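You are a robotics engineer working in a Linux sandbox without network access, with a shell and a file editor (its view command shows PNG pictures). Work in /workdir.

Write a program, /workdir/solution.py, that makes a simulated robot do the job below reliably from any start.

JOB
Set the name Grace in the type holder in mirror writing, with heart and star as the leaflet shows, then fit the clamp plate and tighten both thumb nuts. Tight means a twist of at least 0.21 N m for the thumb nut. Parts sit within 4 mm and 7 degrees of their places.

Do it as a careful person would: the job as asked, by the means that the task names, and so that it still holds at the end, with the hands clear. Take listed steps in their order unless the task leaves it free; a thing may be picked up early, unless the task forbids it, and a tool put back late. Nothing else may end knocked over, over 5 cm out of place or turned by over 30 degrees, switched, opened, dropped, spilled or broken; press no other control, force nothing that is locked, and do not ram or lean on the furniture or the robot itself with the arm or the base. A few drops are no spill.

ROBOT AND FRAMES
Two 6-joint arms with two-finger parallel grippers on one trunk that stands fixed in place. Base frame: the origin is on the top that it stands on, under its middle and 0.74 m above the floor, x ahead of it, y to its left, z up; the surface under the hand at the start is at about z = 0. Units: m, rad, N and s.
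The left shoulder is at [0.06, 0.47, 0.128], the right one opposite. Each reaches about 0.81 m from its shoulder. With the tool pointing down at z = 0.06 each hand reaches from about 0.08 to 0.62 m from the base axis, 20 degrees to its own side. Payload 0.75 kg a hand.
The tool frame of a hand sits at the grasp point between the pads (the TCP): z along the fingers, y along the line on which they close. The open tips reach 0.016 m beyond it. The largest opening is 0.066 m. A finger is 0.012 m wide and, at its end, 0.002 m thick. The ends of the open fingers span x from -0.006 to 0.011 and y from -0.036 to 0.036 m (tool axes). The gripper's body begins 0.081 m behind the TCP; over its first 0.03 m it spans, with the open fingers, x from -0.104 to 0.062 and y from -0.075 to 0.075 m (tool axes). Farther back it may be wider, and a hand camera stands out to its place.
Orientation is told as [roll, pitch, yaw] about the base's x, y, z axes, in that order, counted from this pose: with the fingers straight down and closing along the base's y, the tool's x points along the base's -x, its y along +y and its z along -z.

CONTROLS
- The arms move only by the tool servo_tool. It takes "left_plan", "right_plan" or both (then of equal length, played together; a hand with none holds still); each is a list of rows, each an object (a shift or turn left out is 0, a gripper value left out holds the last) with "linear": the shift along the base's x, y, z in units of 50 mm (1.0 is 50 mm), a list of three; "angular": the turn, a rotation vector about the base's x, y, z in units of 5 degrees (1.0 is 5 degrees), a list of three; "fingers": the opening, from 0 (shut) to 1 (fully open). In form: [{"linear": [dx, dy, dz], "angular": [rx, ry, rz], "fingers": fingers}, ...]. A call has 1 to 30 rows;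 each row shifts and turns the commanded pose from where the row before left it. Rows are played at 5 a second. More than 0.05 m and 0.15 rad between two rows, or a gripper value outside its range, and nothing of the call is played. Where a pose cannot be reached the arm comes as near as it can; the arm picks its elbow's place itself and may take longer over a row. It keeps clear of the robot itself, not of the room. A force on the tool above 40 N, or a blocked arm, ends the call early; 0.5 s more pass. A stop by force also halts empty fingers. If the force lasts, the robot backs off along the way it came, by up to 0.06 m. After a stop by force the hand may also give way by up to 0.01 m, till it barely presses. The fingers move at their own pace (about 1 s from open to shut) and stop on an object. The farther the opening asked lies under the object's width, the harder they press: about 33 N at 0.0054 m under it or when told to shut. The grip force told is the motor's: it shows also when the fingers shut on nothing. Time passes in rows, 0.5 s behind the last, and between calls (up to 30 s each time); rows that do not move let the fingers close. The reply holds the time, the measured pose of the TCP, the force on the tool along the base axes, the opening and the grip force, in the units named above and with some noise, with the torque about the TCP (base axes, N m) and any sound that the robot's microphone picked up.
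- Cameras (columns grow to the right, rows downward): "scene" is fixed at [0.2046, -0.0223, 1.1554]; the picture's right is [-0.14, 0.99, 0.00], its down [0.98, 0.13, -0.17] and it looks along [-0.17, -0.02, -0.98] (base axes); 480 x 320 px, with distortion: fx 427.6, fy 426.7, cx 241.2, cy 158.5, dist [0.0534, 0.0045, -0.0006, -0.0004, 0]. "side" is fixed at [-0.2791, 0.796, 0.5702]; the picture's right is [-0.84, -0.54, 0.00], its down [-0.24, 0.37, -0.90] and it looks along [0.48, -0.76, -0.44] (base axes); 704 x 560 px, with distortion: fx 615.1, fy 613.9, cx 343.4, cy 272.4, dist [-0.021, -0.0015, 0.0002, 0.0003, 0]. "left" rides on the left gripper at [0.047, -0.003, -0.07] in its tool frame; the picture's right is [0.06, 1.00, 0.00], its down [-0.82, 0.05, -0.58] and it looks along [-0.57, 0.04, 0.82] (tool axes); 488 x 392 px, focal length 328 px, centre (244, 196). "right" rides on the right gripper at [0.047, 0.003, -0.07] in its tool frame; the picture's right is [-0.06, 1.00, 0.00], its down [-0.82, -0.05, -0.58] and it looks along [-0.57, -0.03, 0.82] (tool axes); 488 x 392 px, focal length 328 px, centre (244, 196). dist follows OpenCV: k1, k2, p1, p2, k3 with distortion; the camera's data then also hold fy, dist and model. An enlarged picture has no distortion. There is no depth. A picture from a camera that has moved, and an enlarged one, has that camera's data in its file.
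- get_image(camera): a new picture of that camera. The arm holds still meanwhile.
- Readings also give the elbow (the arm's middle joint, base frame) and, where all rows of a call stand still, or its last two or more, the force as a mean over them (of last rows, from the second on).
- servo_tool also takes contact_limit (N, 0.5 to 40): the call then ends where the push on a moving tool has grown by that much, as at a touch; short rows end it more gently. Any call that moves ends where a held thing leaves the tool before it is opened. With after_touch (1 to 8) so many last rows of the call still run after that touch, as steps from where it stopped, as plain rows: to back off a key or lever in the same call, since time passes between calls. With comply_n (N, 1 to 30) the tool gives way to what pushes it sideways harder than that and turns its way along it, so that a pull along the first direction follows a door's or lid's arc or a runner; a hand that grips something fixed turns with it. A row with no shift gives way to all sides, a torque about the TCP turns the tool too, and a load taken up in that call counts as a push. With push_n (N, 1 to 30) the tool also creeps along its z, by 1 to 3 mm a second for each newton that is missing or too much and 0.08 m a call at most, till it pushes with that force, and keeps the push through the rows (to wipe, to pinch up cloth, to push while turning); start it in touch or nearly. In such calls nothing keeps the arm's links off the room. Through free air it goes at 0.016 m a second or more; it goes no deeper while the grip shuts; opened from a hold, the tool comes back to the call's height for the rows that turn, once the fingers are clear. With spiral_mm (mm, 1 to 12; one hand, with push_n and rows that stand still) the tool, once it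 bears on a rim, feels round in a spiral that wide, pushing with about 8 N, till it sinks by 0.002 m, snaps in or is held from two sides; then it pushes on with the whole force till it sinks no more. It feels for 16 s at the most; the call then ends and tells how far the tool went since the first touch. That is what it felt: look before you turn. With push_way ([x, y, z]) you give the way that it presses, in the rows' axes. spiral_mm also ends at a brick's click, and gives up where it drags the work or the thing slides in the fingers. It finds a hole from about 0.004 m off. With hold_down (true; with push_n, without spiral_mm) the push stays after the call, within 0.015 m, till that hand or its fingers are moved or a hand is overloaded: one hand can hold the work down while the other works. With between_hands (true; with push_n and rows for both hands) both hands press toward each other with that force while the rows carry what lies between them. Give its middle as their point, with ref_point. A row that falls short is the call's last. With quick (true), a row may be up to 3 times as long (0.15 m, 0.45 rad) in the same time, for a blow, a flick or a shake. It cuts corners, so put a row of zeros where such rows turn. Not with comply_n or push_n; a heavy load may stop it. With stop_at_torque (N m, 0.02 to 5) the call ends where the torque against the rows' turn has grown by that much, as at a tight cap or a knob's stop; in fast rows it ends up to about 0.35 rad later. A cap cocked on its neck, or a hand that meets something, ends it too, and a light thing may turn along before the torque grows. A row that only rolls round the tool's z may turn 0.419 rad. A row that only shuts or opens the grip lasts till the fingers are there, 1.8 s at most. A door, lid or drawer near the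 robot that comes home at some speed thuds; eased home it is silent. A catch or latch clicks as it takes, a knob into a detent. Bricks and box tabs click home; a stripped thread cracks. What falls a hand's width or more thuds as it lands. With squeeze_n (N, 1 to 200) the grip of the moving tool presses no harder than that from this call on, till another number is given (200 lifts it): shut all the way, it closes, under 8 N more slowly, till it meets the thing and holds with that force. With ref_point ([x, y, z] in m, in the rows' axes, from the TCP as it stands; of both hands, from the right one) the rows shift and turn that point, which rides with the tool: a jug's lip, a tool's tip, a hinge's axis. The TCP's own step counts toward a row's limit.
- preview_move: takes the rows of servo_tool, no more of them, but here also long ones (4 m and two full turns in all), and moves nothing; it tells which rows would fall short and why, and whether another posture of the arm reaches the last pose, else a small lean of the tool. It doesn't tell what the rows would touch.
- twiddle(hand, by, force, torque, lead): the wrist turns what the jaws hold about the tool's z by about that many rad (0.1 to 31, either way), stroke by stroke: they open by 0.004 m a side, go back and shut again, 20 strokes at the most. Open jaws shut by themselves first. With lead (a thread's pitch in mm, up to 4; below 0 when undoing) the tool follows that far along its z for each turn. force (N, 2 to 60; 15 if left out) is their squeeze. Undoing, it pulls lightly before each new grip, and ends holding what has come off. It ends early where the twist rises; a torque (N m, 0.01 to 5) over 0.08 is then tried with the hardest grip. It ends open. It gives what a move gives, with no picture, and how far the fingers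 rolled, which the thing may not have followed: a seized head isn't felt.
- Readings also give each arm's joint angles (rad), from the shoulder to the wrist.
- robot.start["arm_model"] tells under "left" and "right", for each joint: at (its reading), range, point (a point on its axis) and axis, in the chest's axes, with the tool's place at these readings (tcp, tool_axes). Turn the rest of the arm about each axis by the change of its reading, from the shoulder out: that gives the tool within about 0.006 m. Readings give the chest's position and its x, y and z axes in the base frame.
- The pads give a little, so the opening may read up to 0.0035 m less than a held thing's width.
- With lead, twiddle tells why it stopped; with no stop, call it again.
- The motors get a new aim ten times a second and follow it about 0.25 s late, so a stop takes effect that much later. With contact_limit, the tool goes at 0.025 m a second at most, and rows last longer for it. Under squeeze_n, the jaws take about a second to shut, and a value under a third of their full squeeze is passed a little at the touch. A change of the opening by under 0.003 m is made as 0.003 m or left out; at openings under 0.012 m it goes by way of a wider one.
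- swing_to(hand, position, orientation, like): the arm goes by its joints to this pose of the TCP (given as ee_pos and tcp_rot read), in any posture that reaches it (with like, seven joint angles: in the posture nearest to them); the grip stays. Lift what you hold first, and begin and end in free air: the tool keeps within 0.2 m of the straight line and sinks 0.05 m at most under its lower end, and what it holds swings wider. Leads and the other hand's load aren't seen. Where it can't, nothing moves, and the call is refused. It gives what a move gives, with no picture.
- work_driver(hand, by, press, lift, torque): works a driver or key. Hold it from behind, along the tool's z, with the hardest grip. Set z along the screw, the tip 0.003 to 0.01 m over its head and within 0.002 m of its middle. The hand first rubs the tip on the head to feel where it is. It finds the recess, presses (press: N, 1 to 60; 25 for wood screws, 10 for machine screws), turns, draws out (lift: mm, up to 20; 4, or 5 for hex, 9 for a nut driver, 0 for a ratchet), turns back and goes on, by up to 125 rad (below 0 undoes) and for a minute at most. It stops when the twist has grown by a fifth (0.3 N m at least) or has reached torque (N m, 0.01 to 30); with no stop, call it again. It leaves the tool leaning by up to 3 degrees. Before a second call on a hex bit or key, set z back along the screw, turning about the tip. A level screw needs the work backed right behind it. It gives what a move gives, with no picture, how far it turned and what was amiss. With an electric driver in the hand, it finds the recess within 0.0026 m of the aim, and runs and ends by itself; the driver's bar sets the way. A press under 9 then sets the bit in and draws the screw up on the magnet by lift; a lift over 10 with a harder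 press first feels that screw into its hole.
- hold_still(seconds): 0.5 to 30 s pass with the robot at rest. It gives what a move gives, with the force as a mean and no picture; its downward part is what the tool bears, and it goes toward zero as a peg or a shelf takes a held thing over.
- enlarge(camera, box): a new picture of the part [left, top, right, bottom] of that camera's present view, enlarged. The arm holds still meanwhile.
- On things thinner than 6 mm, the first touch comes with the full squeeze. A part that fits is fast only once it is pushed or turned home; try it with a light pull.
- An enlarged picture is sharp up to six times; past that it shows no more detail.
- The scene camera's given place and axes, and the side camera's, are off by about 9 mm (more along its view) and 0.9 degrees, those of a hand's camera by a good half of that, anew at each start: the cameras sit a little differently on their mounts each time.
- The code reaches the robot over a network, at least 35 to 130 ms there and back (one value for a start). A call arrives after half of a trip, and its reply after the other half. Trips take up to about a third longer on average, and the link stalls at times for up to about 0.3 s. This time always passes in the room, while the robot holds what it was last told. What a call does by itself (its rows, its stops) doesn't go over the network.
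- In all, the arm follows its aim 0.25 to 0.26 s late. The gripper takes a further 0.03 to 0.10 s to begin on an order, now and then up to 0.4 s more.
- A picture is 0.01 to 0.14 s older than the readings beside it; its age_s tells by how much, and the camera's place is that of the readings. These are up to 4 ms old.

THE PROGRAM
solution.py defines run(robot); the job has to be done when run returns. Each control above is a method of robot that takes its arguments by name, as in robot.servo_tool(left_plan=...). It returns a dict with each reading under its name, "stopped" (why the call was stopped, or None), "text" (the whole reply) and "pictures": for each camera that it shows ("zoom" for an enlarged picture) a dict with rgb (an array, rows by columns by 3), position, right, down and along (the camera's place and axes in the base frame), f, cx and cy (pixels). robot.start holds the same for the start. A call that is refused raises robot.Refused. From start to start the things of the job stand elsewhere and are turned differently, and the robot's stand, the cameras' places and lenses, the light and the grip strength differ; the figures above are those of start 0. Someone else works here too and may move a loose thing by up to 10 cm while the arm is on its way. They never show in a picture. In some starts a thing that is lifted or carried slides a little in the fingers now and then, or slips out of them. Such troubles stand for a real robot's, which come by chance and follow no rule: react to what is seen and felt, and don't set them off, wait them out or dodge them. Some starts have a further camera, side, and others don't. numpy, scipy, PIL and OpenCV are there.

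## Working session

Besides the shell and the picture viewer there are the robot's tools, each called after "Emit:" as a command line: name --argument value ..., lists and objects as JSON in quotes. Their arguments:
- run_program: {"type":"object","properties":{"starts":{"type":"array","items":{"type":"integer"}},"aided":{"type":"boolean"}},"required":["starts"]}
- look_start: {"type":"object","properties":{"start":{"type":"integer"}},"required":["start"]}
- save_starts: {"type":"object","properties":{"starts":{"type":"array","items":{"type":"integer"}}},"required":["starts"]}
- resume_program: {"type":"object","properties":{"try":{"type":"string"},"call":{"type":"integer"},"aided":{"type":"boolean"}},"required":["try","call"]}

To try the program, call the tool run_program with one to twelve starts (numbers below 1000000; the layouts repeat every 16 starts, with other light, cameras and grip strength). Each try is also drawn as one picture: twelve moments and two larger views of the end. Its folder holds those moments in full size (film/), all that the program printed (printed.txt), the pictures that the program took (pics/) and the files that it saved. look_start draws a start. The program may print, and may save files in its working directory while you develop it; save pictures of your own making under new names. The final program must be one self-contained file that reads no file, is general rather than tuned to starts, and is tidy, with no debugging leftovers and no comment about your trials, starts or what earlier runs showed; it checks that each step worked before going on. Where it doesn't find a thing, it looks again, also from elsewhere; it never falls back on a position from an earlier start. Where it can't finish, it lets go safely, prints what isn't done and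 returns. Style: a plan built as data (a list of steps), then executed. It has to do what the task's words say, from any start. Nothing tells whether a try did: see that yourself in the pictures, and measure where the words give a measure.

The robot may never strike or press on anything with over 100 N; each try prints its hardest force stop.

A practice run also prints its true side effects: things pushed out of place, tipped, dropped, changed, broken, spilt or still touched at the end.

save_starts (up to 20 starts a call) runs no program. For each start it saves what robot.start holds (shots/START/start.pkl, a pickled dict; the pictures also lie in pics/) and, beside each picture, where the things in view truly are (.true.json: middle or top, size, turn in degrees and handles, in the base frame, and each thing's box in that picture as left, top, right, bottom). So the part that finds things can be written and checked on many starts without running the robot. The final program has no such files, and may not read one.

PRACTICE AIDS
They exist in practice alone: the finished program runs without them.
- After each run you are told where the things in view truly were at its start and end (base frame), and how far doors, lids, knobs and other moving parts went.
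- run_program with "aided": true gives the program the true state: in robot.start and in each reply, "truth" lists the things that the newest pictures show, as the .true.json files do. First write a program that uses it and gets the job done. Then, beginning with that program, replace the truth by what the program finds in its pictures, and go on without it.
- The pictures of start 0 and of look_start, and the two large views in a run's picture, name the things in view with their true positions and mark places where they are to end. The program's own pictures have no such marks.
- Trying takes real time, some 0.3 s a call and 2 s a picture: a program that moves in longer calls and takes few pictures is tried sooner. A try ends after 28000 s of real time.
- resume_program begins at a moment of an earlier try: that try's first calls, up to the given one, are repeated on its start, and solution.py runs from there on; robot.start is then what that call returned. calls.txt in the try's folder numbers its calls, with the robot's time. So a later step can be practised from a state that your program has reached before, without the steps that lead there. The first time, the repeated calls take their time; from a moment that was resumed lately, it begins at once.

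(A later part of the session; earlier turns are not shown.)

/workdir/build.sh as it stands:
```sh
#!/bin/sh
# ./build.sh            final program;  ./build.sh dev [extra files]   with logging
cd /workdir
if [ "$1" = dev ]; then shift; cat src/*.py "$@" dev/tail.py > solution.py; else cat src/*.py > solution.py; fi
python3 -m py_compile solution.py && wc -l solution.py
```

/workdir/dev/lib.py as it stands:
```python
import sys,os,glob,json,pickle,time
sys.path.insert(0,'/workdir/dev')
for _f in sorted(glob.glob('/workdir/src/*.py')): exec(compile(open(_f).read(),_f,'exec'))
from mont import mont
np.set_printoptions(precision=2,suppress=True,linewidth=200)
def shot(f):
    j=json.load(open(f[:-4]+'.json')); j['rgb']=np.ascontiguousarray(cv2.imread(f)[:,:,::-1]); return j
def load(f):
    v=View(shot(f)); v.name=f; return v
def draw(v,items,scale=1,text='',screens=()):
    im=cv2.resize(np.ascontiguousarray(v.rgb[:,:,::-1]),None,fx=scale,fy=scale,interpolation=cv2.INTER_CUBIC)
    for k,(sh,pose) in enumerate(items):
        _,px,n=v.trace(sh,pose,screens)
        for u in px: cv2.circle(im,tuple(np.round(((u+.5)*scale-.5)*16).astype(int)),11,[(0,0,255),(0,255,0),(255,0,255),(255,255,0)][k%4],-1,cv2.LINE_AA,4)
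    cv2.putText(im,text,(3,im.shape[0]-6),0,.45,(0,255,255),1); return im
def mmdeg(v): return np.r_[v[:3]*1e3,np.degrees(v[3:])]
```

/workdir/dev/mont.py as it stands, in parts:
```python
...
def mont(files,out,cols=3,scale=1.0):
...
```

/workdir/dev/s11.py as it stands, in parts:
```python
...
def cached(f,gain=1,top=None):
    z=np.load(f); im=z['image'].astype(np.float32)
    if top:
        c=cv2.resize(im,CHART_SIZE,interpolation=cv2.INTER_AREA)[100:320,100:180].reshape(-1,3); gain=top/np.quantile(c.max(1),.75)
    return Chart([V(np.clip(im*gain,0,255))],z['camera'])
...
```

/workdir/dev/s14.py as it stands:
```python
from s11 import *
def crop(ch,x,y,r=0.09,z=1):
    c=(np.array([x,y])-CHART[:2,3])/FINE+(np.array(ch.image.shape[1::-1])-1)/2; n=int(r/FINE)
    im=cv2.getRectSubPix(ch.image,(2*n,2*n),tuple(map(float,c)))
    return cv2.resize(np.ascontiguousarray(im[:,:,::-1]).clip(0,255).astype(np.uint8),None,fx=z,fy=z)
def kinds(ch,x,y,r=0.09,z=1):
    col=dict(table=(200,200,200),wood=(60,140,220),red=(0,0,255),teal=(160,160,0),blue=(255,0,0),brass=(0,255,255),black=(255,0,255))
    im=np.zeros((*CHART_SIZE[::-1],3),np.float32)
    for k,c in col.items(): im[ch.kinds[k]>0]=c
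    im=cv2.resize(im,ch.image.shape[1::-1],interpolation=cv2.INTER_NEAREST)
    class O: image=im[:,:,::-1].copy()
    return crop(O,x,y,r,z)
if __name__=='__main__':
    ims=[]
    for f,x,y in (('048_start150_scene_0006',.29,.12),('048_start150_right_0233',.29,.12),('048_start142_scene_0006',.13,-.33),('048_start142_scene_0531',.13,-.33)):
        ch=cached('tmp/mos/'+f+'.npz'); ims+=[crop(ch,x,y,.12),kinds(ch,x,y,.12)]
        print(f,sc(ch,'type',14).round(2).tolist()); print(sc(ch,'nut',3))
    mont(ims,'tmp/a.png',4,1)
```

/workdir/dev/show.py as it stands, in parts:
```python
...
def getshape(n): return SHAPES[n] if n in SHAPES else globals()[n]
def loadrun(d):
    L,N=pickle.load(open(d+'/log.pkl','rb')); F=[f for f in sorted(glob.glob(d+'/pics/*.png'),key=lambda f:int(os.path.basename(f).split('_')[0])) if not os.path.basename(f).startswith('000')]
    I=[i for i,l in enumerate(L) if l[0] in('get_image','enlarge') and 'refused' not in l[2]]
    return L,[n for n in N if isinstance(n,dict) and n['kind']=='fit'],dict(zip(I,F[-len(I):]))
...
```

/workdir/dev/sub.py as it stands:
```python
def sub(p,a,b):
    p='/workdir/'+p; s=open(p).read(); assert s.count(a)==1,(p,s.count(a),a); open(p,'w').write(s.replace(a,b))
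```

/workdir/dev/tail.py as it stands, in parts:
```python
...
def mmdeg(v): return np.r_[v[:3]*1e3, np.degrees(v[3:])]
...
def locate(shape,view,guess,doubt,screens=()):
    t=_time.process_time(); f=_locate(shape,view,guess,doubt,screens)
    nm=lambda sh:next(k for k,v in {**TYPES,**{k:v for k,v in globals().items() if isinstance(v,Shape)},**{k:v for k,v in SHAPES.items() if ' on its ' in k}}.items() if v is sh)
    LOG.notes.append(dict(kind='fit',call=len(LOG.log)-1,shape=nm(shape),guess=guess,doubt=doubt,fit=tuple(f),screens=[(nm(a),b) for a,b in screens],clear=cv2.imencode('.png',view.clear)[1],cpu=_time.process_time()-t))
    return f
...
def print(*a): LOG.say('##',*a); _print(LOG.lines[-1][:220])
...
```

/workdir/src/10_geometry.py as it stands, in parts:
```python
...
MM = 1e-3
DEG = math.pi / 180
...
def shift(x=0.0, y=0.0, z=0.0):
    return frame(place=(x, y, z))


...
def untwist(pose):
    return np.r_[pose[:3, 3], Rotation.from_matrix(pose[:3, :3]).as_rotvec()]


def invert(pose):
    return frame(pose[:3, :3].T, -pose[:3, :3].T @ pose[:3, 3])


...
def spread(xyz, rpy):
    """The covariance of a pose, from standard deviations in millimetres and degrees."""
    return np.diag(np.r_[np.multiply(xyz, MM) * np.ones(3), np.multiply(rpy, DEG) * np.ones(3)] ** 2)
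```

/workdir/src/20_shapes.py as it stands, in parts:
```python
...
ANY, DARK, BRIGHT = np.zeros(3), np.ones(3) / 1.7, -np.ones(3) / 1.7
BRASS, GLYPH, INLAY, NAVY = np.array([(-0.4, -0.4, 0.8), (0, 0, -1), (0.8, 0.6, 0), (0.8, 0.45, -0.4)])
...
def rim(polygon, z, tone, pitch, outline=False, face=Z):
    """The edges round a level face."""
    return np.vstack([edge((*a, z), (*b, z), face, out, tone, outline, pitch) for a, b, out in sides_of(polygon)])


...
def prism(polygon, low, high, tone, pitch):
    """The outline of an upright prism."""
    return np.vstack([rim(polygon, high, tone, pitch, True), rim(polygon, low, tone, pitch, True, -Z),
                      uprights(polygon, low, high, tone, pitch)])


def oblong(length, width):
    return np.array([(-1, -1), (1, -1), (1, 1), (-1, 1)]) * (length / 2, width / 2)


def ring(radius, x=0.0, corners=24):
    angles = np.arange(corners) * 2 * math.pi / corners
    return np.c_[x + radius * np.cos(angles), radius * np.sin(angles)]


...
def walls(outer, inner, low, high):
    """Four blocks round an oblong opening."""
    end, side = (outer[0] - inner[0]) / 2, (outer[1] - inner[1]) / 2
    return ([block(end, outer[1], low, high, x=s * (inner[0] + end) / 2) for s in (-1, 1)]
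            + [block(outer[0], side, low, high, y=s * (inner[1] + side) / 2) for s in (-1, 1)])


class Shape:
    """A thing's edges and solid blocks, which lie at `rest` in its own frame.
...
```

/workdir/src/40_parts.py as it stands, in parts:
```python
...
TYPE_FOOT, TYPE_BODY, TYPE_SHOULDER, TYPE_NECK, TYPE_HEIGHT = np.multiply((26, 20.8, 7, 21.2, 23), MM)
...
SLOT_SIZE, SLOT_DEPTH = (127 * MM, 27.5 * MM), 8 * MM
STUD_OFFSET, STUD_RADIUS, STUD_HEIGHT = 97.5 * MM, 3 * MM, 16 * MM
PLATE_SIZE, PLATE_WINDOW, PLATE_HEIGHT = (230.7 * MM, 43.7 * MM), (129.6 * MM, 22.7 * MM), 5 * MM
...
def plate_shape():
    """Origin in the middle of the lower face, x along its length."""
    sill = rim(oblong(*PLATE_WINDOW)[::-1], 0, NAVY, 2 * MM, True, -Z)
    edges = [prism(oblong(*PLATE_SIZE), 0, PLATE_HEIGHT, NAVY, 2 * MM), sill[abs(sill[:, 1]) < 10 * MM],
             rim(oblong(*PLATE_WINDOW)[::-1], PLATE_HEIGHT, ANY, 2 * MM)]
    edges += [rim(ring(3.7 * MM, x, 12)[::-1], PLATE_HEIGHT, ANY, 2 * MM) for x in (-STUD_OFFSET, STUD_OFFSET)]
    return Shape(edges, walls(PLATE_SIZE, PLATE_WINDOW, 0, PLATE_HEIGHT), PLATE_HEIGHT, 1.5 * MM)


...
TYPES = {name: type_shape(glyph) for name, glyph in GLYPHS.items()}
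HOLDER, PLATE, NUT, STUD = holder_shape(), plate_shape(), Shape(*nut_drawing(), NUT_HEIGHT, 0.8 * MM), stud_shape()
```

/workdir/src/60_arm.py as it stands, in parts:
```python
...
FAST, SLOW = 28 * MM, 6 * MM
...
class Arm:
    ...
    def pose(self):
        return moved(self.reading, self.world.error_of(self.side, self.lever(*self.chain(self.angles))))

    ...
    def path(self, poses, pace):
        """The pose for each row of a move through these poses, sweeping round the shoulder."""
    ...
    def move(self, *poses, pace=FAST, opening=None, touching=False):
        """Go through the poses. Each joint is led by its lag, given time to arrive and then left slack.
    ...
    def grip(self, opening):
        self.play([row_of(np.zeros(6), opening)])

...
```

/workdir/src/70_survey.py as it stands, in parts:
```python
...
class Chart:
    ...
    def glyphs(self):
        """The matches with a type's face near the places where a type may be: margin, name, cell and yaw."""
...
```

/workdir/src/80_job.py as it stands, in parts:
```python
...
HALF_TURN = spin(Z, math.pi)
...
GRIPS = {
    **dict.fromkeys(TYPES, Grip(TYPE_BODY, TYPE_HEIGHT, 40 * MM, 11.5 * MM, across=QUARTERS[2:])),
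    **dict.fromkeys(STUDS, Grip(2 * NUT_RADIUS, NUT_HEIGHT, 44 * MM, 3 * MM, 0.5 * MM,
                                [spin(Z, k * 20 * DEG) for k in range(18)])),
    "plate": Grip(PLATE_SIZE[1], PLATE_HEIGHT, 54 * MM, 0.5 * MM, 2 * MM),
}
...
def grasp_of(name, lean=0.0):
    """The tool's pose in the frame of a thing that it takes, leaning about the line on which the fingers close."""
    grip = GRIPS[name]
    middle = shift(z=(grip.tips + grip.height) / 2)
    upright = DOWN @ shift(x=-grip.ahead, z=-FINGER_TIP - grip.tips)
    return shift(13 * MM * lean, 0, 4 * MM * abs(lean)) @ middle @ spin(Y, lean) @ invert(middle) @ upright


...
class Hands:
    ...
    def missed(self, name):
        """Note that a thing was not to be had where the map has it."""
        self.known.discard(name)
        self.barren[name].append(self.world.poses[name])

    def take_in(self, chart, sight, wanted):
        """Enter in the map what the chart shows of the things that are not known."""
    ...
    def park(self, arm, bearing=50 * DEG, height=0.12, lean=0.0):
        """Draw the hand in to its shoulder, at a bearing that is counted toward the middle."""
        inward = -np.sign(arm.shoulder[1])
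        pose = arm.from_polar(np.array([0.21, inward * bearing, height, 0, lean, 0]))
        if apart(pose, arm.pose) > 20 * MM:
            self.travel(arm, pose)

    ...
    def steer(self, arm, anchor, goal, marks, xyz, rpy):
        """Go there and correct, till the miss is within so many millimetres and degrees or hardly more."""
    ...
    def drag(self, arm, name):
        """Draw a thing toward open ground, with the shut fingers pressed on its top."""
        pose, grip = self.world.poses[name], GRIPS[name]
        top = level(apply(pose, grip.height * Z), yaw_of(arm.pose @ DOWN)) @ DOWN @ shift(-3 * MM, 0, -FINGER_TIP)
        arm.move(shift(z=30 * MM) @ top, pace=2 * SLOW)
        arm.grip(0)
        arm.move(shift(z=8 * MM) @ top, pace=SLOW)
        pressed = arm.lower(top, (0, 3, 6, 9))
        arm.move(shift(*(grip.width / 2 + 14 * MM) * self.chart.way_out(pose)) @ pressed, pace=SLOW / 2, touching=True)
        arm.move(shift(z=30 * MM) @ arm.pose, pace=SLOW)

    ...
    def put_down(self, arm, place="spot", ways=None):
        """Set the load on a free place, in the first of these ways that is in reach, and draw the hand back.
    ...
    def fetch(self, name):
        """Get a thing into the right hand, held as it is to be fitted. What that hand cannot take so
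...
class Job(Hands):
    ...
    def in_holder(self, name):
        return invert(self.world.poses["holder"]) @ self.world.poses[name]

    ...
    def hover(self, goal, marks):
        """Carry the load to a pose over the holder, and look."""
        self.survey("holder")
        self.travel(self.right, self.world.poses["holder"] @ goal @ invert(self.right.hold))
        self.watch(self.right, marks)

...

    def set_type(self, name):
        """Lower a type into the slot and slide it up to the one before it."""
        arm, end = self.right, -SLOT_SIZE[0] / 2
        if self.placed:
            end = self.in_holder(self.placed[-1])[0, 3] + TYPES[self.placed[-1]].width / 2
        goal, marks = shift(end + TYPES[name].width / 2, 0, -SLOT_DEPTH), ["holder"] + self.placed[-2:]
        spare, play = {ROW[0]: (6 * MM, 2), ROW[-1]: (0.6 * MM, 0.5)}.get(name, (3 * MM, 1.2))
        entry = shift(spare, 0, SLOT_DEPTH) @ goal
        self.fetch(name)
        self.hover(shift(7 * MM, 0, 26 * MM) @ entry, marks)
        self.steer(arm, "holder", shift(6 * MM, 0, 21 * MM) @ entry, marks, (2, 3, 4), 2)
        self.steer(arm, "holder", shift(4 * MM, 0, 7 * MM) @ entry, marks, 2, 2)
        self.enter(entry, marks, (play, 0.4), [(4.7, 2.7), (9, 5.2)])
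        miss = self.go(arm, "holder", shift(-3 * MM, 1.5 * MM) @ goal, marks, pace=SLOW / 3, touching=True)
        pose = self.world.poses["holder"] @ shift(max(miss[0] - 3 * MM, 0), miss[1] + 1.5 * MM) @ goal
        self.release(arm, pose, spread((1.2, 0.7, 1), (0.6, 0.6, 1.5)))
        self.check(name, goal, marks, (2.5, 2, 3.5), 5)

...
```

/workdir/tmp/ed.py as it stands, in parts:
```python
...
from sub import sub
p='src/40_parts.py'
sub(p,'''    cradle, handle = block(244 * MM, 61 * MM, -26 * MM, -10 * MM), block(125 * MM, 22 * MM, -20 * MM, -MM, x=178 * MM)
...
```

```bash
cd /workdir && cat > dev/p1.py <<'E'
from show import *
L,N,P=loadrun(glob.glob('runs/050_start147*')[0]); ims=[]
for i in (1456,1459,1465):
    n=[n for n in N if n['call']==i][0]; v=load(P[i]); v.clear=cv2.imdecode(n['clear'],0); scr=[(getshape(s),p) for s,p in n['screens']]
    H=[p for s,p in n['screens'] if s=='HOLDER'][0]; A=[p for s,p in n['screens'] if s=='A'][0]
    a=locate(TYPES['A'],v,A,spread(4,1)); H2=a.pose@invert(A)@H
    print(i,'A',a.share,mmdeg(untwist(invert(A)@a.pose)),'guess in holder',mmdeg(untwist(invert(H)@n['guess'])),'fit',mmdeg(untwist(invert(H2)@n['fit'][0])),n['fit'][1:3],'sig',mmdeg(np.sqrt(np.diag(n['doubt']))))
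    scr2=[(s,a.pose@invert(A)@p) for s,p in scr]
    f=locate(PLATE,v,H2,spread(1.5,1),scr2); print('   flat',f.share,f.count,mmdeg(untwist(invert(H2)@f.pose)))
    ims+=[draw(v,[(PLATE,n['fit'][0])],1.0,str(i),scr)[:,100:400],draw(v,[(PLATE,f.pose)],1.0,'flat',scr2)[:,100:400]]
mont(ims,'tmp/a.png',4,1)
E
python3 dev/p1.py
```

```text
1456 A 0.6714801444043321 [-1.02  0.01 -3.48 -0.65 -0.    0.02] guess in holder [  -3.34   -1.41   12.52   -0.16    0.15 -179.83] fit [  -2.11    0.17    5.51    0.17  -15.95 -179.14] (0.9028776978417267, 251) sig [ 3.13  3.36  7.42 20.03  5.21  2.54]
   flat 0.8444444444444444 228 [-0.31  0.6   2.02 -0.04  0.43  0.3 ]
1459 A 0.7011494252873564 [-0.79 -0.28 -1.66  0.09  0.05  0.08] guess in holder [  -3.07    0.34    2.26    0.2   -16.96 -179.02] fit [  -2.74    0.71    3.18    0.51  -15.92 -179.17] (0.7564102564102564, 177) sig [1.12 0.63 0.87 1.3  0.64 0.31]
   flat 0.7565217391304347 174 [ 0.4   1.24  1.85 -0.75  0.25  0.19]
1465 A 0.6666666666666666 [-0.36  0.03 -0.63 -0.26  0.07 -0.1 ] guess in holder [ -11.97    0.25    3.08   -0.7   -18.15 -178.78] fit [ -11.31    0.46    4.15   -0.63  -18.15 -178.69] (0.7248062015503876, 187) sig [1.08 0.28 0.36 0.95 0.36 0.24]
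   flat 0.48826291079812206 104 [-0.07 -0.99  0.46  0.39  0.36 -0.72]
```

View /workdir/tmp/a.png

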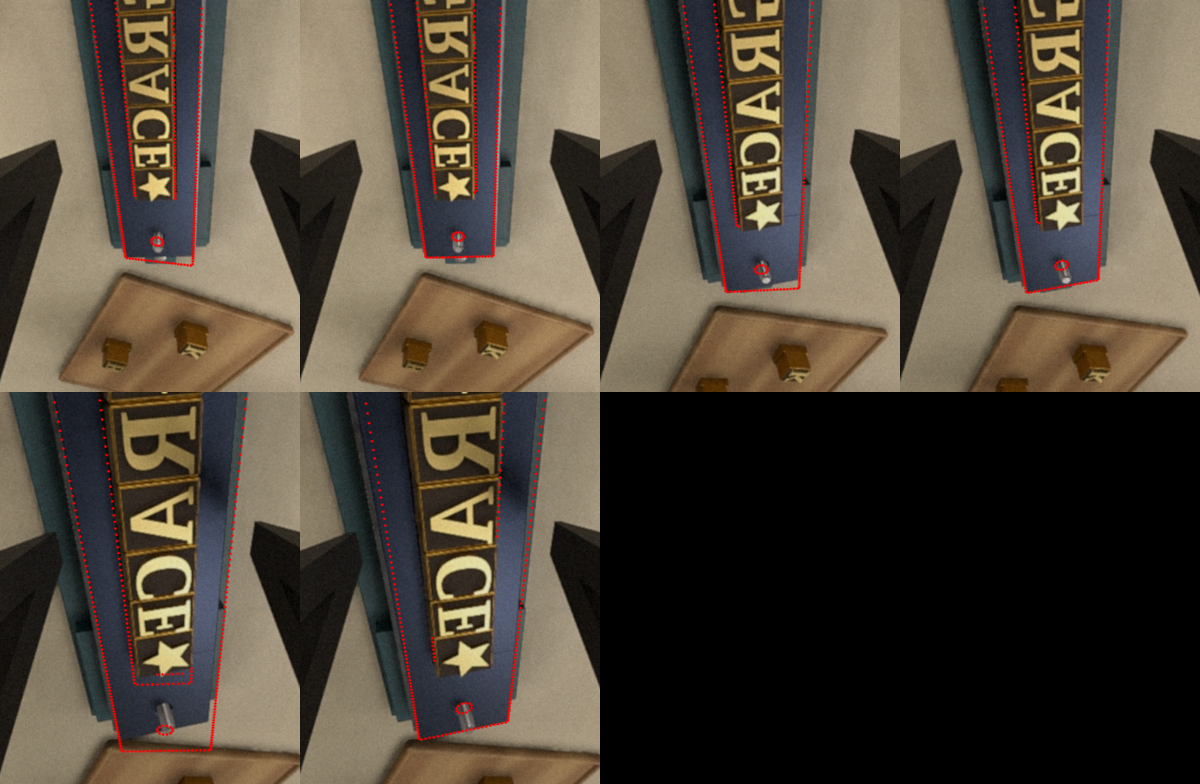

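```bash
cd /workdir && cat > dev/p2.py <<'E'
from show import *
cv2.setNumThreads(1)
def plate2(p):
    sill = rim(oblong(*PLATE_WINDOW)[::-1], 0, NAVY, 2 * MM, True, -Z)
    sides, ends = (prism(oblong(*PLATE_SIZE), 0, PLATE_HEIGHT, NAVY, pitch) for pitch in (2 * MM, p * MM))
    edges = [sides[abs(sides[:,0])<PLATE_SIZE[0]/2-1e-6], ends[abs(ends[:,0])>PLATE_SIZE[0]/2-1e-6], sill[abs(sill[:, 1]) < 10 * MM],
             rim(oblong(*PLATE_WINDOW)[::-1], PLATE_HEIGHT, ANY, 2 * MM)]
    edges += [rim(ring(3.7 * MM, x, 12)[::-1], PLATE_HEIGHT, ANY, 2 * MM) for x in (-STUD_OFFSET, STUD_OFFSET)]
    return Shape(edges, walls(PLATE_SIZE, PLATE_WINDOW, 0, PLATE_HEIGHT), PLATE_HEIGHT, 1.5 * MM)
P2=plate2(float(sys.argv[1]))
for d in sorted(sum([glob.glob('runs/'+a+'*') for a in sys.argv[3:]],[]))[int(sys.argv[2])::2]:
    L,N,P=loadrun(d); D=[]; S=[]
    for n in N:
        if n['shape']!='PLATE' or n['call'] not in P or n['call']>1530 or n['call']>760 and '147' not in d: continue
        v=load(P[n['call']]); v.clear=cv2.imdecode(n['clear'],0); scr=[(getshape(s),p) for s,p in n['screens']]
        a=locate(PLATE,v,n['guess'],n['doubt'],scr); b=locate(P2,v,n['guess'],n['doubt'],scr); e=mmdeg(untwist(invert(a.pose)@b.pose))
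        D.append(e); S.append((a.share,b.share))
        if abs(e).max()>2 or (a.share>.55)!=(b.share>.55): print('  ',d[5:],n['call'],'%.2f %d -> %.2f %d'%(a.share,a.count,b.share,b.count),e.round(1),'sigroll %.1f'%(n['doubt'][3,3]**.5/DEG),flush=True)
    if D: print(d[5:],len(D),np.median(D,0).round(2),np.quantile(S,.1,0),np.median(S,0),flush=True)
E
(python3 dev/p2.py 0.7 0 050_start147 048 044_start129 042_start116 > tmp/p0.txt & python3 dev/p2.py 0.7 1 050_start147 048 044_start129 042_start116 > tmp/p1.txt; wait); cat tmp/p0.txt tmp/p1.txt
```

```text
   042_start116 452 0.92 277 -> 0.90 307 [0.1 0.  0.  2.1 0.2 0. ] sigroll 20.0
   042_start116 471 0.41 97 -> 0.42 113 [-2.2  0.5  2.1 -0.   0.2 -0. ] sigroll 0.7
   042_start116 545 0.70 107 -> 0.46 91 [ 0.1 -0.   0.2 -0.2  0.   0. ] sigroll 0.6
   042_start116 553 0.68 54 -> 0.52 54 [-0. -0. -0. -0. -0.  0.] sigroll 0.4
042_start116 87 [ 0.   -0.    0.    0.01  0.    0.  ] [0.71 0.67] [0.88 0.84]
048_start140 55 [-0.    0.    0.    0.04  0.01 -0.  ] [0.85 0.87] [0.93 0.94]
   048_start142 741 0.60 57 -> 0.43 56 [ 0.   0.  -0.1  0.  -0.   0. ] sigroll 0.4
   048_start142 743 0.57 47 -> 0.40 47 [ 0.  0. -0.  0. -0.  0.] sigroll 0.4
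   048_start142 745 0.64 58 -> 0.46 59 [ 0. -0. -0.  0. -0.  0.] sigroll 0.4
   048_start142 747 0.57 26 -> 0.42 37 [-0.  -0.1 -0.  -0.   0.  -0. ] sigroll 0.3
   048_start142 751 0.59 23 -> 0.43 26 [-0.  0.  0.  0.  0. -0.] sigroll 0.3
   048_start142 753 0.59 23 -> 0.47 29 [ 0. -0. -0. -0. -0. -0.] sigroll 0.3
   048_start142 755 0.60 21 -> 0.45 25 [-0.  0.  0. -0.  0. -0.] sigroll 0.3
   048_start142 757 0.61 22 -> 0.46 26 [ 0. -0. -0. -0. -0.  0.] sigroll 0.3
048_start142 62 [-0.01  0.    0.    0.02  0.   -0.  ] [0.6  0.46] [0.82 0.83]
   048_start146 697 0.62 88 -> 0.48 89 [-0.  0.  0.  0.  0. -0.] sigroll 0.3
048_start146 82 [-0.    0.   -0.    0.02 -0.   -0.  ] [0.8  0.77] [0.89 0.87]
   048_start148 633 0.63 80 -> 0.51 80 [0. 0. 0. 0. 0. 0.] sigroll 0.5
048_start148 52 [ 0.   -0.   -0.    0.01 -0.01  0.  ] [0.78 0.64] [0.85 0.84]
   050_start147 1456 0.90 251 -> 0.82 249 [ -1.3  -0.6  -1.8 -10.1   0.5   0. ] sigroll 20.0
   050_start147 1461 0.75 202 -> 0.74 222 [-14.7   0.2   1.2 -13.7   0.2   0.1] sigroll 18.0
   050_start147 1463 0.79 210 -> 0.82 252 [ 0.8  0.   0.2  4.1 -0.2  0. ] sigroll 18.0
   050_start147 1468 0.81 200 -> 0.76 223 [ 1.8 -0.1  0.1  4.3 -0.1  0. ] sigroll 18.0
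   050_start147 1471 0.75 179 -> 0.76 216 [ 1.5 -0.1  0.1  4.2 -0.1  0. ] sigroll 18.0
   050_start147 1474 0.38 101 -> 0.71 183 [ 2.1  7.1 -5.1 -0.8 -2.  -4.3] sigroll 1.0
050_start147 60 [ 0.    0.    0.01 -0.07 -0.    0.  ] [0.62 0.58] [0.74 0.76]
   044_start129 507 0.73 228 -> 0.72 261 [  4.6  -1.2  -4.3 -14.9   0.1  -0.1] sigroll 20.0
   044_start129 511 0.59 186 -> 0.54 190 [-0.  0. -0.  0. -0.  0.] sigroll 1.0
   044_start129 514 0.57 177 -> 0.52 183 [ 0.  0.  0.  0. -0.  0.] sigroll 0.8
   044_start129 517 0.60 184 -> 0.54 186 [ 0.  0.  0.  0. -0.  0.] sigroll 0.7
   044_start129 751 0.66 61 -> 0.40 54 [ 0.1  0.  -0.3  0.2 -0.   0. ] sigroll 0.3
   044_start129 753 0.71 39 -> 0.51 42 [ 0. -0. -0. -0. -0.  0.] sigroll 0.3
   044_start129 755 0.64 32 -> 0.46 36 [-0.  0.  0.  0.  0. -0.] sigroll 0.3
   044_start129 757 0.61 30 -> 0.45 34 [-0.  0.  0.  0.  0. -0.] sigroll 0.3
   044_start129 759 0.68 26 -> 0.46 27 [-0.1  0.   0.   0.   0.  -0. ] sigroll 0.3
044_start129 73 [-0.01  0.    0.    0.02  0.   -0.  ] [0.6 0.5] [0.84 0.86]
   048_start143 655 0.90 270 -> 0.91 307 [ 0.7  0.3 -0.6  8.3  0.3 -0. ] sigroll 14.0
   048_start143 657 0.85 257 -> 0.96 328 [-0.4 -0.   0.5  3.1  0.1  0. ] sigroll 2.3
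   048_start143 731 0.64 35 -> 0.54 35 [ 0.  0. -0.  0.  0. -0.] sigroll 0.4
   048_start143 733 0.62 33 -> 0.52 33 [-0.  0.  0.  0.  0. -0.] sigroll 0.4
048_start143 36 [-0.   -0.   -0.    0.01 -0.   -0.  ] [0.46 0.46] [0.85 0.86]
   048_start145 710 0.62 40 -> 0.52 41 [-0. -0.  0. -0.  0.  0.] sigroll 0.4
   048_start145 718 0.62 40 -> 0.53 41 [-0. -0.  0.  0.  0.  0.] sigroll 0.4
   048_start145 726 0.64 42 -> 0.52 42 [ 0. -0. -0.  0. -0. -0.] sigroll 0.4
   048_start145 736 0.64 42 -> 0.54 43 [-0.  0.  0.  0.  0. -0.] sigroll 0.4
   048_start145 744 0.62 41 -> 0.51 41 [ 0. -0. -0. -0. -0.  0.] sigroll 0.3
   048_start145 754 0.61 39 -> 0.53 42 [ 0.  0.  0.  0. -0.  0.] sigroll 0.3
048_start145 39 [ 0.01  0.    0.01  0.    0.01 -0.  ] [0.62 0.53] [0.83 0.7 ]
   048_start147 428 0.57 170 -> 0.50 169 [ 0.   0.   0.1  0.  -0.1  0. ] sigroll 0.6
   048_start147 446 0.56 171 -> 0.52 179 [ 0.1  0.   0.1 -0.  -0.1  0. ] sigroll 0.5
   048_start147 455 0.58 176 -> 0.52 179 [ 0.1  0.   0.1  0.  -0.   0. ] sigroll 0.5
   048_start147 464 0.56 169 -> 0.52 180 [ 0.   0.   0.1  0.  -0.   0. ] sigroll 0.5
   048_start147 482 0.57 170 -> 0.52 175 [ 0.  0.  0.  0. -0.  0.] sigroll 0.5
   048_start147 493 0.55 167 -> 0.51 175 [ 0.  0.  0. -0. -0.  0.] sigroll 0.5
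048_start147 20 [ 0.01  0.01  0.03 -0.   -0.01  0.  ] [0.56 0.51] [0.64 0.57]
   048_start149 498 0.65 125 -> 0.54 129 [ 0.1  0.   0.  -0.   0.  -0. ] sigroll 0.7
   048_start149 506 0.68 78 -> 0.55 77 [ 0.  -0.   0.   0.1 -0.   0. ] sigroll 0.6
   048_start149 510 0.66 29 -> 0.49 32 [-0. -0. -0. -0.  0. -0.] sigroll 0.5
   048_start149 512 0.64 29 -> 0.50 33 [-0. -0. -0.  0. -0. -0.] sigroll 0.5
048_start149 86 [-0.    0.    0.    0.01  0.    0.  ] [0.64 0.59] [0.86 0.81]
   048_start151 409 0.93 293 -> 0.90 322 [-1.3 -0.4  1.3 -2.6  0.1  0. ] sigroll 14.0
   048_start151 604 0.61 94 -> 0.49 96 [-0.   0.   0.1 -0.   0.  -0. ] sigroll 0.3
   048_start151 731 0.66 55 -> 0.50 58 [ 0.  0. -0.  0.  0.  0.] sigroll 0.2
048_start151 99 [-0.    0.    0.    0.01  0.   -0.  ] [0.79 0.72] [0.89 0.86]
```

```bash
cd /workdir && cat > dev/s16.py <<'E'
from s14 import *
ims=[]
for f in ('right_0583','right_0596','right_0609','right_0622','left_0635'):
    ch=cached('tmp/mos/050_start144_'+f+'.npz'); ims+=[crop(ch,.1,-.092,.09,1)]
    print(f,ch.holder,[(round(m,2),n) for m,n,c,y in sorted(ch.glyphs(),key=lambda m:-m[0]) if n=='C'][:2])
mont(ims,'tmp/a.png',5,1)
E
python3 dev/s16.py; cat dev/at.py dev/resume.py dev/sub.py
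```

```text
right_0583 [] []
right_0596 [] []
right_0609 [(array([109, 169]), np.float64(4.747295565424577))] []
right_0622 [(array([111, 173]), np.float64(4.782202150464463))] []
left_0635 [] [(0.04, 'C'), (0.04, 'C')]
# python3 dev/at.py RUN CALL ARM LOAD ["until words"] [extra files]: build a dev program that goes on after trouble at that call
import sys,glob,pickle,base64,zlib,os
d=glob.glob('/workdir/runs/'+sys.argv[1]+'*')[0]; L,N=pickle.load(open(d+'/log.pkl','rb')); call=int(sys.argv[2])
n=[n for n in N if n['kind']=='state' and n['call']<=call][-1]
s='\nSTATE=%r\nSTEP=%r\nBASE=%d\nLOST=%r\n'%(base64.b64encode(zlib.compress(n['state'])).decode(),n['step'],call,(sys.argv[3],sys.argv[4]))
s+='UNTIL=%r\n'%(sys.argv[5] if len(sys.argv)>5 and sys.argv[5] else n['step'])
open('/workdir/tmp/state.py','w').write(s); os.system('/workdir/build.sh dev tmp/state.py '+' '.join(sys.argv[6:])); print('resume',os.path.basename(d),call,n['step'])
# python3 dev/resume.py RUN "step words" ["until words"] [extra files] : build a dev program that starts at that step
import sys,glob,pickle,base64,zlib,os
d=glob.glob('/workdir/runs/'+sys.argv[1]+'*')[0]; L,N=pickle.load(open(d+'/log.pkl','rb'))
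n=[n for n in N if n['kind']=='state' and sys.argv[2] in n['step']][0]
s='\nSTATE=%r\nSTEP=%r\nBASE=%d\n'%(base64.b64encode(zlib.compress(n['state'])).decode(),n['step'],n['call'])
if len(sys.argv)>3 and sys.argv[3]: s+='UNTIL=%r\n'%sys.argv[3]
open('/workdir/tmp/state.py','w').write(s); os.system('/workdir/build.sh dev tmp/state.py '+' '.join(sys.argv[4:])); print('resume',os.path.basename(d),n['call'])
def sub(p,a,b):
    p='/workdir/'+p; s=open(p).read(); assert s.count(a)==1,(p,s.count(a),a); open(p,'w').write(s.replace(a,b))
```

View /workdir/tmp/a.png

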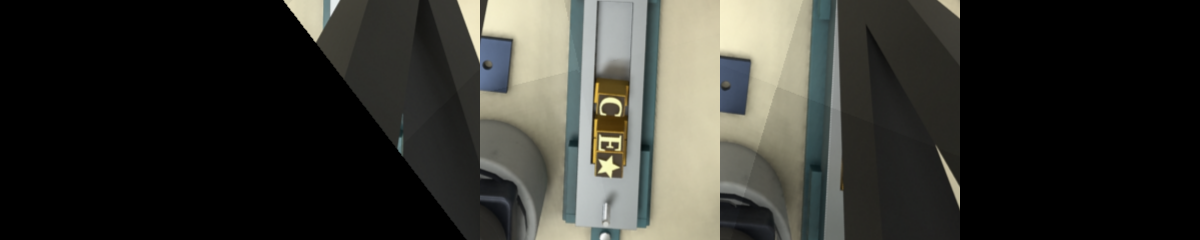

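```bash
cd /workdir && python3 - <<'E'
import sys; sys.path.insert(0,'dev')
from sub import sub
sub('src/40_parts.py','''    edges = [prism(oblong(*PLATE_SIZE), 0, PLATE_HEIGHT, NAVY, 2 * MM), sill[abs(sill[:, 1]) < 10 * MM],
''','''    sides, ends = (prism(oblong(*PLATE_SIZE), 0, PLATE_HEIGHT, NAVY, pitch) for pitch in (2 * MM, MM))
    edges = [sides, ends[abs(ends[:, 6]) > 0.5], sill[abs(sill[:, 1]) < 10 * MM],
''')
sub('src/40_parts.py','PLATE_HEIGHT), PLATE_HEIGHT, 1.5 * MM)','PLATE_HEIGHT), PLATE_HEIGHT, 1.5 * MM, enough=0.48)')
sub('src/80_job.py','''        arm.grip(0)
        held = GRIPS[name].width / 2 < arm.opening < GRIPS[name].width + 1.5 * MM
''','''        width = GRIPS[name].width
        arm.grip(0)
        held = width * (0.9 if name == "plate" else 0.5) < arm.opening < width + 1.5 * MM
''')
sub('src/80_job.py','''    def set_type(self, name):
''','''    def fish_out(self, name, first, marks):
        """If a type was lost over the free part of the slot, which begins for its middle at `first`,
        feel for it there, pinch it however it lies and bring it to the free spot."""
        arm, last = self.right, SLOT_SIZE[0] / 2 + 10 * MM
        x, y = self.in_holder(name)[:2, 3]
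        if abs(y) > SLOT_SIZE[1] / 2 or not first - 12 * MM < x < last:
            return
        grasp = HALF_TURN @ grasp_of(name)
        for step in (0, 12 * MM, -12 * MM):
            place = shift(np.clip(x + step, first, last), 0, -SLOT_DEPTH)
            arm.grip(56 * MM)
            self.hover(shift(z=40 * MM) @ place @ grasp, marks)
            for height in (20 * MM, 0):
                self.steer(arm, "holder", shift(z=height) @ place @ grasp, marks, (2, 3, 2), 2)
            arm.grip(0)
            if arm.opening > TYPE_BODY / 2:
                arm.load, arm.hold = name, invert(grasp)
                arm.move(shift(z=30 * MM) @ arm.pose, pace=SLOW)
                self.put_down(arm)
                self.known.add(name)
                self.unsure.add(name)
                return

    def set_type(self, name):
''')
sub('src/80_job.py','''        self.fetch(name)
        self.hover(shift(7 * MM, 0, 26 * MM) @ entry, marks)
''','''        if name in self.world.poses and name not in self.known and not self.barren[name]:
            self.missed(name)
            self.fish_out(name, goal[0, 3] + MM, marks)
        self.fetch(name)
        self.hover(shift(7 * MM, 0, 26 * MM) @ entry, marks)
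''')
E
grep -n "barren" src/*.py
```

```text
src/80_job.py:68:    `barren` holds for each thing the places where it was looked for in vain."""
src/80_job.py:74:        self.known, self.unsure, self.placed, self.barren = set(), set(), [], defaultdict(list)
src/80_job.py:97:            self.barren.clear()
src/80_job.py:103:        self.barren[name].append(self.world.poses[name])
src/80_job.py:111:            return sum(math.dist(pose[:2, 3], place[:2, 3]) < 25 * MM for place in self.barren[name])
src/80_job.py:568:        if name in self.world.poses and name not in self.known and not self.barren[name]:
```

```bash
cd /workdir && python3 - <<'E'
import sys; sys.path.insert(0,'dev')
from sub import sub
sub('src/80_job.py','''        if name in self.world.poses and name not in self.known and not self.barren[name]:
            self.missed(name)
''','''        if name in self.world.poses and not (arm.load or self.left.load):
''')
sub('src/80_job.py','''        """If a type was lost over the free part of the slot, which begins for its middle at `first`,
        feel for it there, pinch it however it lies and bring it to the free spot."""
''','''        """If a type was last over the free part of the slot, which begins for its middle at `first`,
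        feel for it there, pinch it however it lies and bring it to the free spot."""
''')
sub('src/80_job.py','''        grasp = HALF_TURN @ grasp_of(name)
        for step in''','''        self.known.discard(name)
        self.park(self.left)
        grasp = HALF_TURN @ grasp_of(name)
        for step in''')
E
python3 dev/at.py 050_start141 161 right E; sed -n 155,166p runs/050_start141/calls.txt | cut -c1-150
```

```text
1796 solution.py
resume 050_start141 161 set the type E
155 187.5 s servo_tool
156 188.9 s servo_tool
157 188.9 s get_image
158 192.8 s servo_tool
159 192.9 s get_image
160 194.0 s servo_tool
161 195.2 s servo_tool
162 196.2 s servo_tool
163 197.6 s servo_tool
164 198.9 s servo_tool
165 199.7 s swing_to
166 201.3 s servo_tool
```

Emit:
resume_program --try "050_start141" --call 161 --aided true

```text
start 141: the program ran to its end; ended at 743 s after 389 calls; force stops 0; side effects: none; picture: runs/051_start141/film.png
truly, at the start (base frame, m): star type middle [0.233, -0.003, 0.017], turned -59.0 degrees; letter e type middle [0.221, 0.119, 0.017], turned -62.0 degrees; letter c type middle [0.322, 0.051, 0.017], turned -59.0 degrees; letter a type middle [0.266, 0.145, 0.017], turned -62.0 degrees; letter r type middle [0.177, 0.092, 0.017], turned -62.0 degrees; letter g type middle [0.25, 0.071, 0.017], turned -56.0 degrees; heart type middle [0.205, 0.045, 0.017], turned -56.0 degrees; clamp plate middle [0.433, -0.333, 0.016], turned 76.0 degrees; thumb nut middle [0.207, -0.167, 0.008], turned 159.0 degrees; thumb nut middle [0.204, -0.456, 0.008], turned 60.0 degrees; letter b type middle [0.294, 0.098, 0.017], turned -56.0 degrees; letter k type middle [0.278, 0.024, 0.017], turned -59.0 degrees; type holder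 middle [0.3, -0.263, 0.024], turned -90.0 degrees; type case middle [0.25, 0.071, 0.004], turned -59.0 degrees; plate rest middle [0.454, -0.314, 0.007], turned -91.0 degrees; leaflet middle [0.614, -0.282, 0.133], turned -92.0 degrees
truly, at the end (base frame, m): star type middle [0.3, -0.146, 0.03], turned -90.0 degrees; letter e type middle [0.3, -0.164, 0.03], turned -90.0 degrees; letter c type middle [0.322, 0.051, 0.017], turned -59.0 degrees; letter a type middle [0.266, 0.145, 0.017], turned -62.0 degrees; letter r type middle [0.177, 0.092, 0.017], turned -62.0 degrees; letter g type middle [0.25, 0.071, 0.017], turned -56.0 degrees; heart type middle [0.205, 0.045, 0.017], turned -56.0 degrees; clamp plate middle [0.433, -0.333, 0.016], turned 76.0 degrees; thumb nut middle [0.207, -0.167, 0.008], turned 159.0 degrees; thumb nut middle [0.204, -0.456, 0.008], turned 60.0 degrees; type holder middle [0.3, -0.262, 0.024], turned -90.0 degrees; letter b type middle [0.294, 0.098, 0.017], turned -56.0 degrees; type case middle [0.25, 0.071, 0.004], turned -59.0 degrees; plate rest middle [0.454, -0.314, 0.007], turned -91.0 degrees; letter k type middle [0.278, 0.024, 0.017], turned -59.0 degrees; leaflet middle [0.614, -0.282, 0.133], turned -92.0 degrees
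115 t363 ## set the type E: the left arm was stopped: stopped in row 16 (left hand): the held thing left the tool; the commanded pose is now the measured one
208 t500 ## set the type E: the left arm was stopped: stopped in row 8 (left hand): the held thing left the tool; the commanded pose is now the measured one
389 t743 ## Done.
calls 390 time 743.2 cpu 69.6
```

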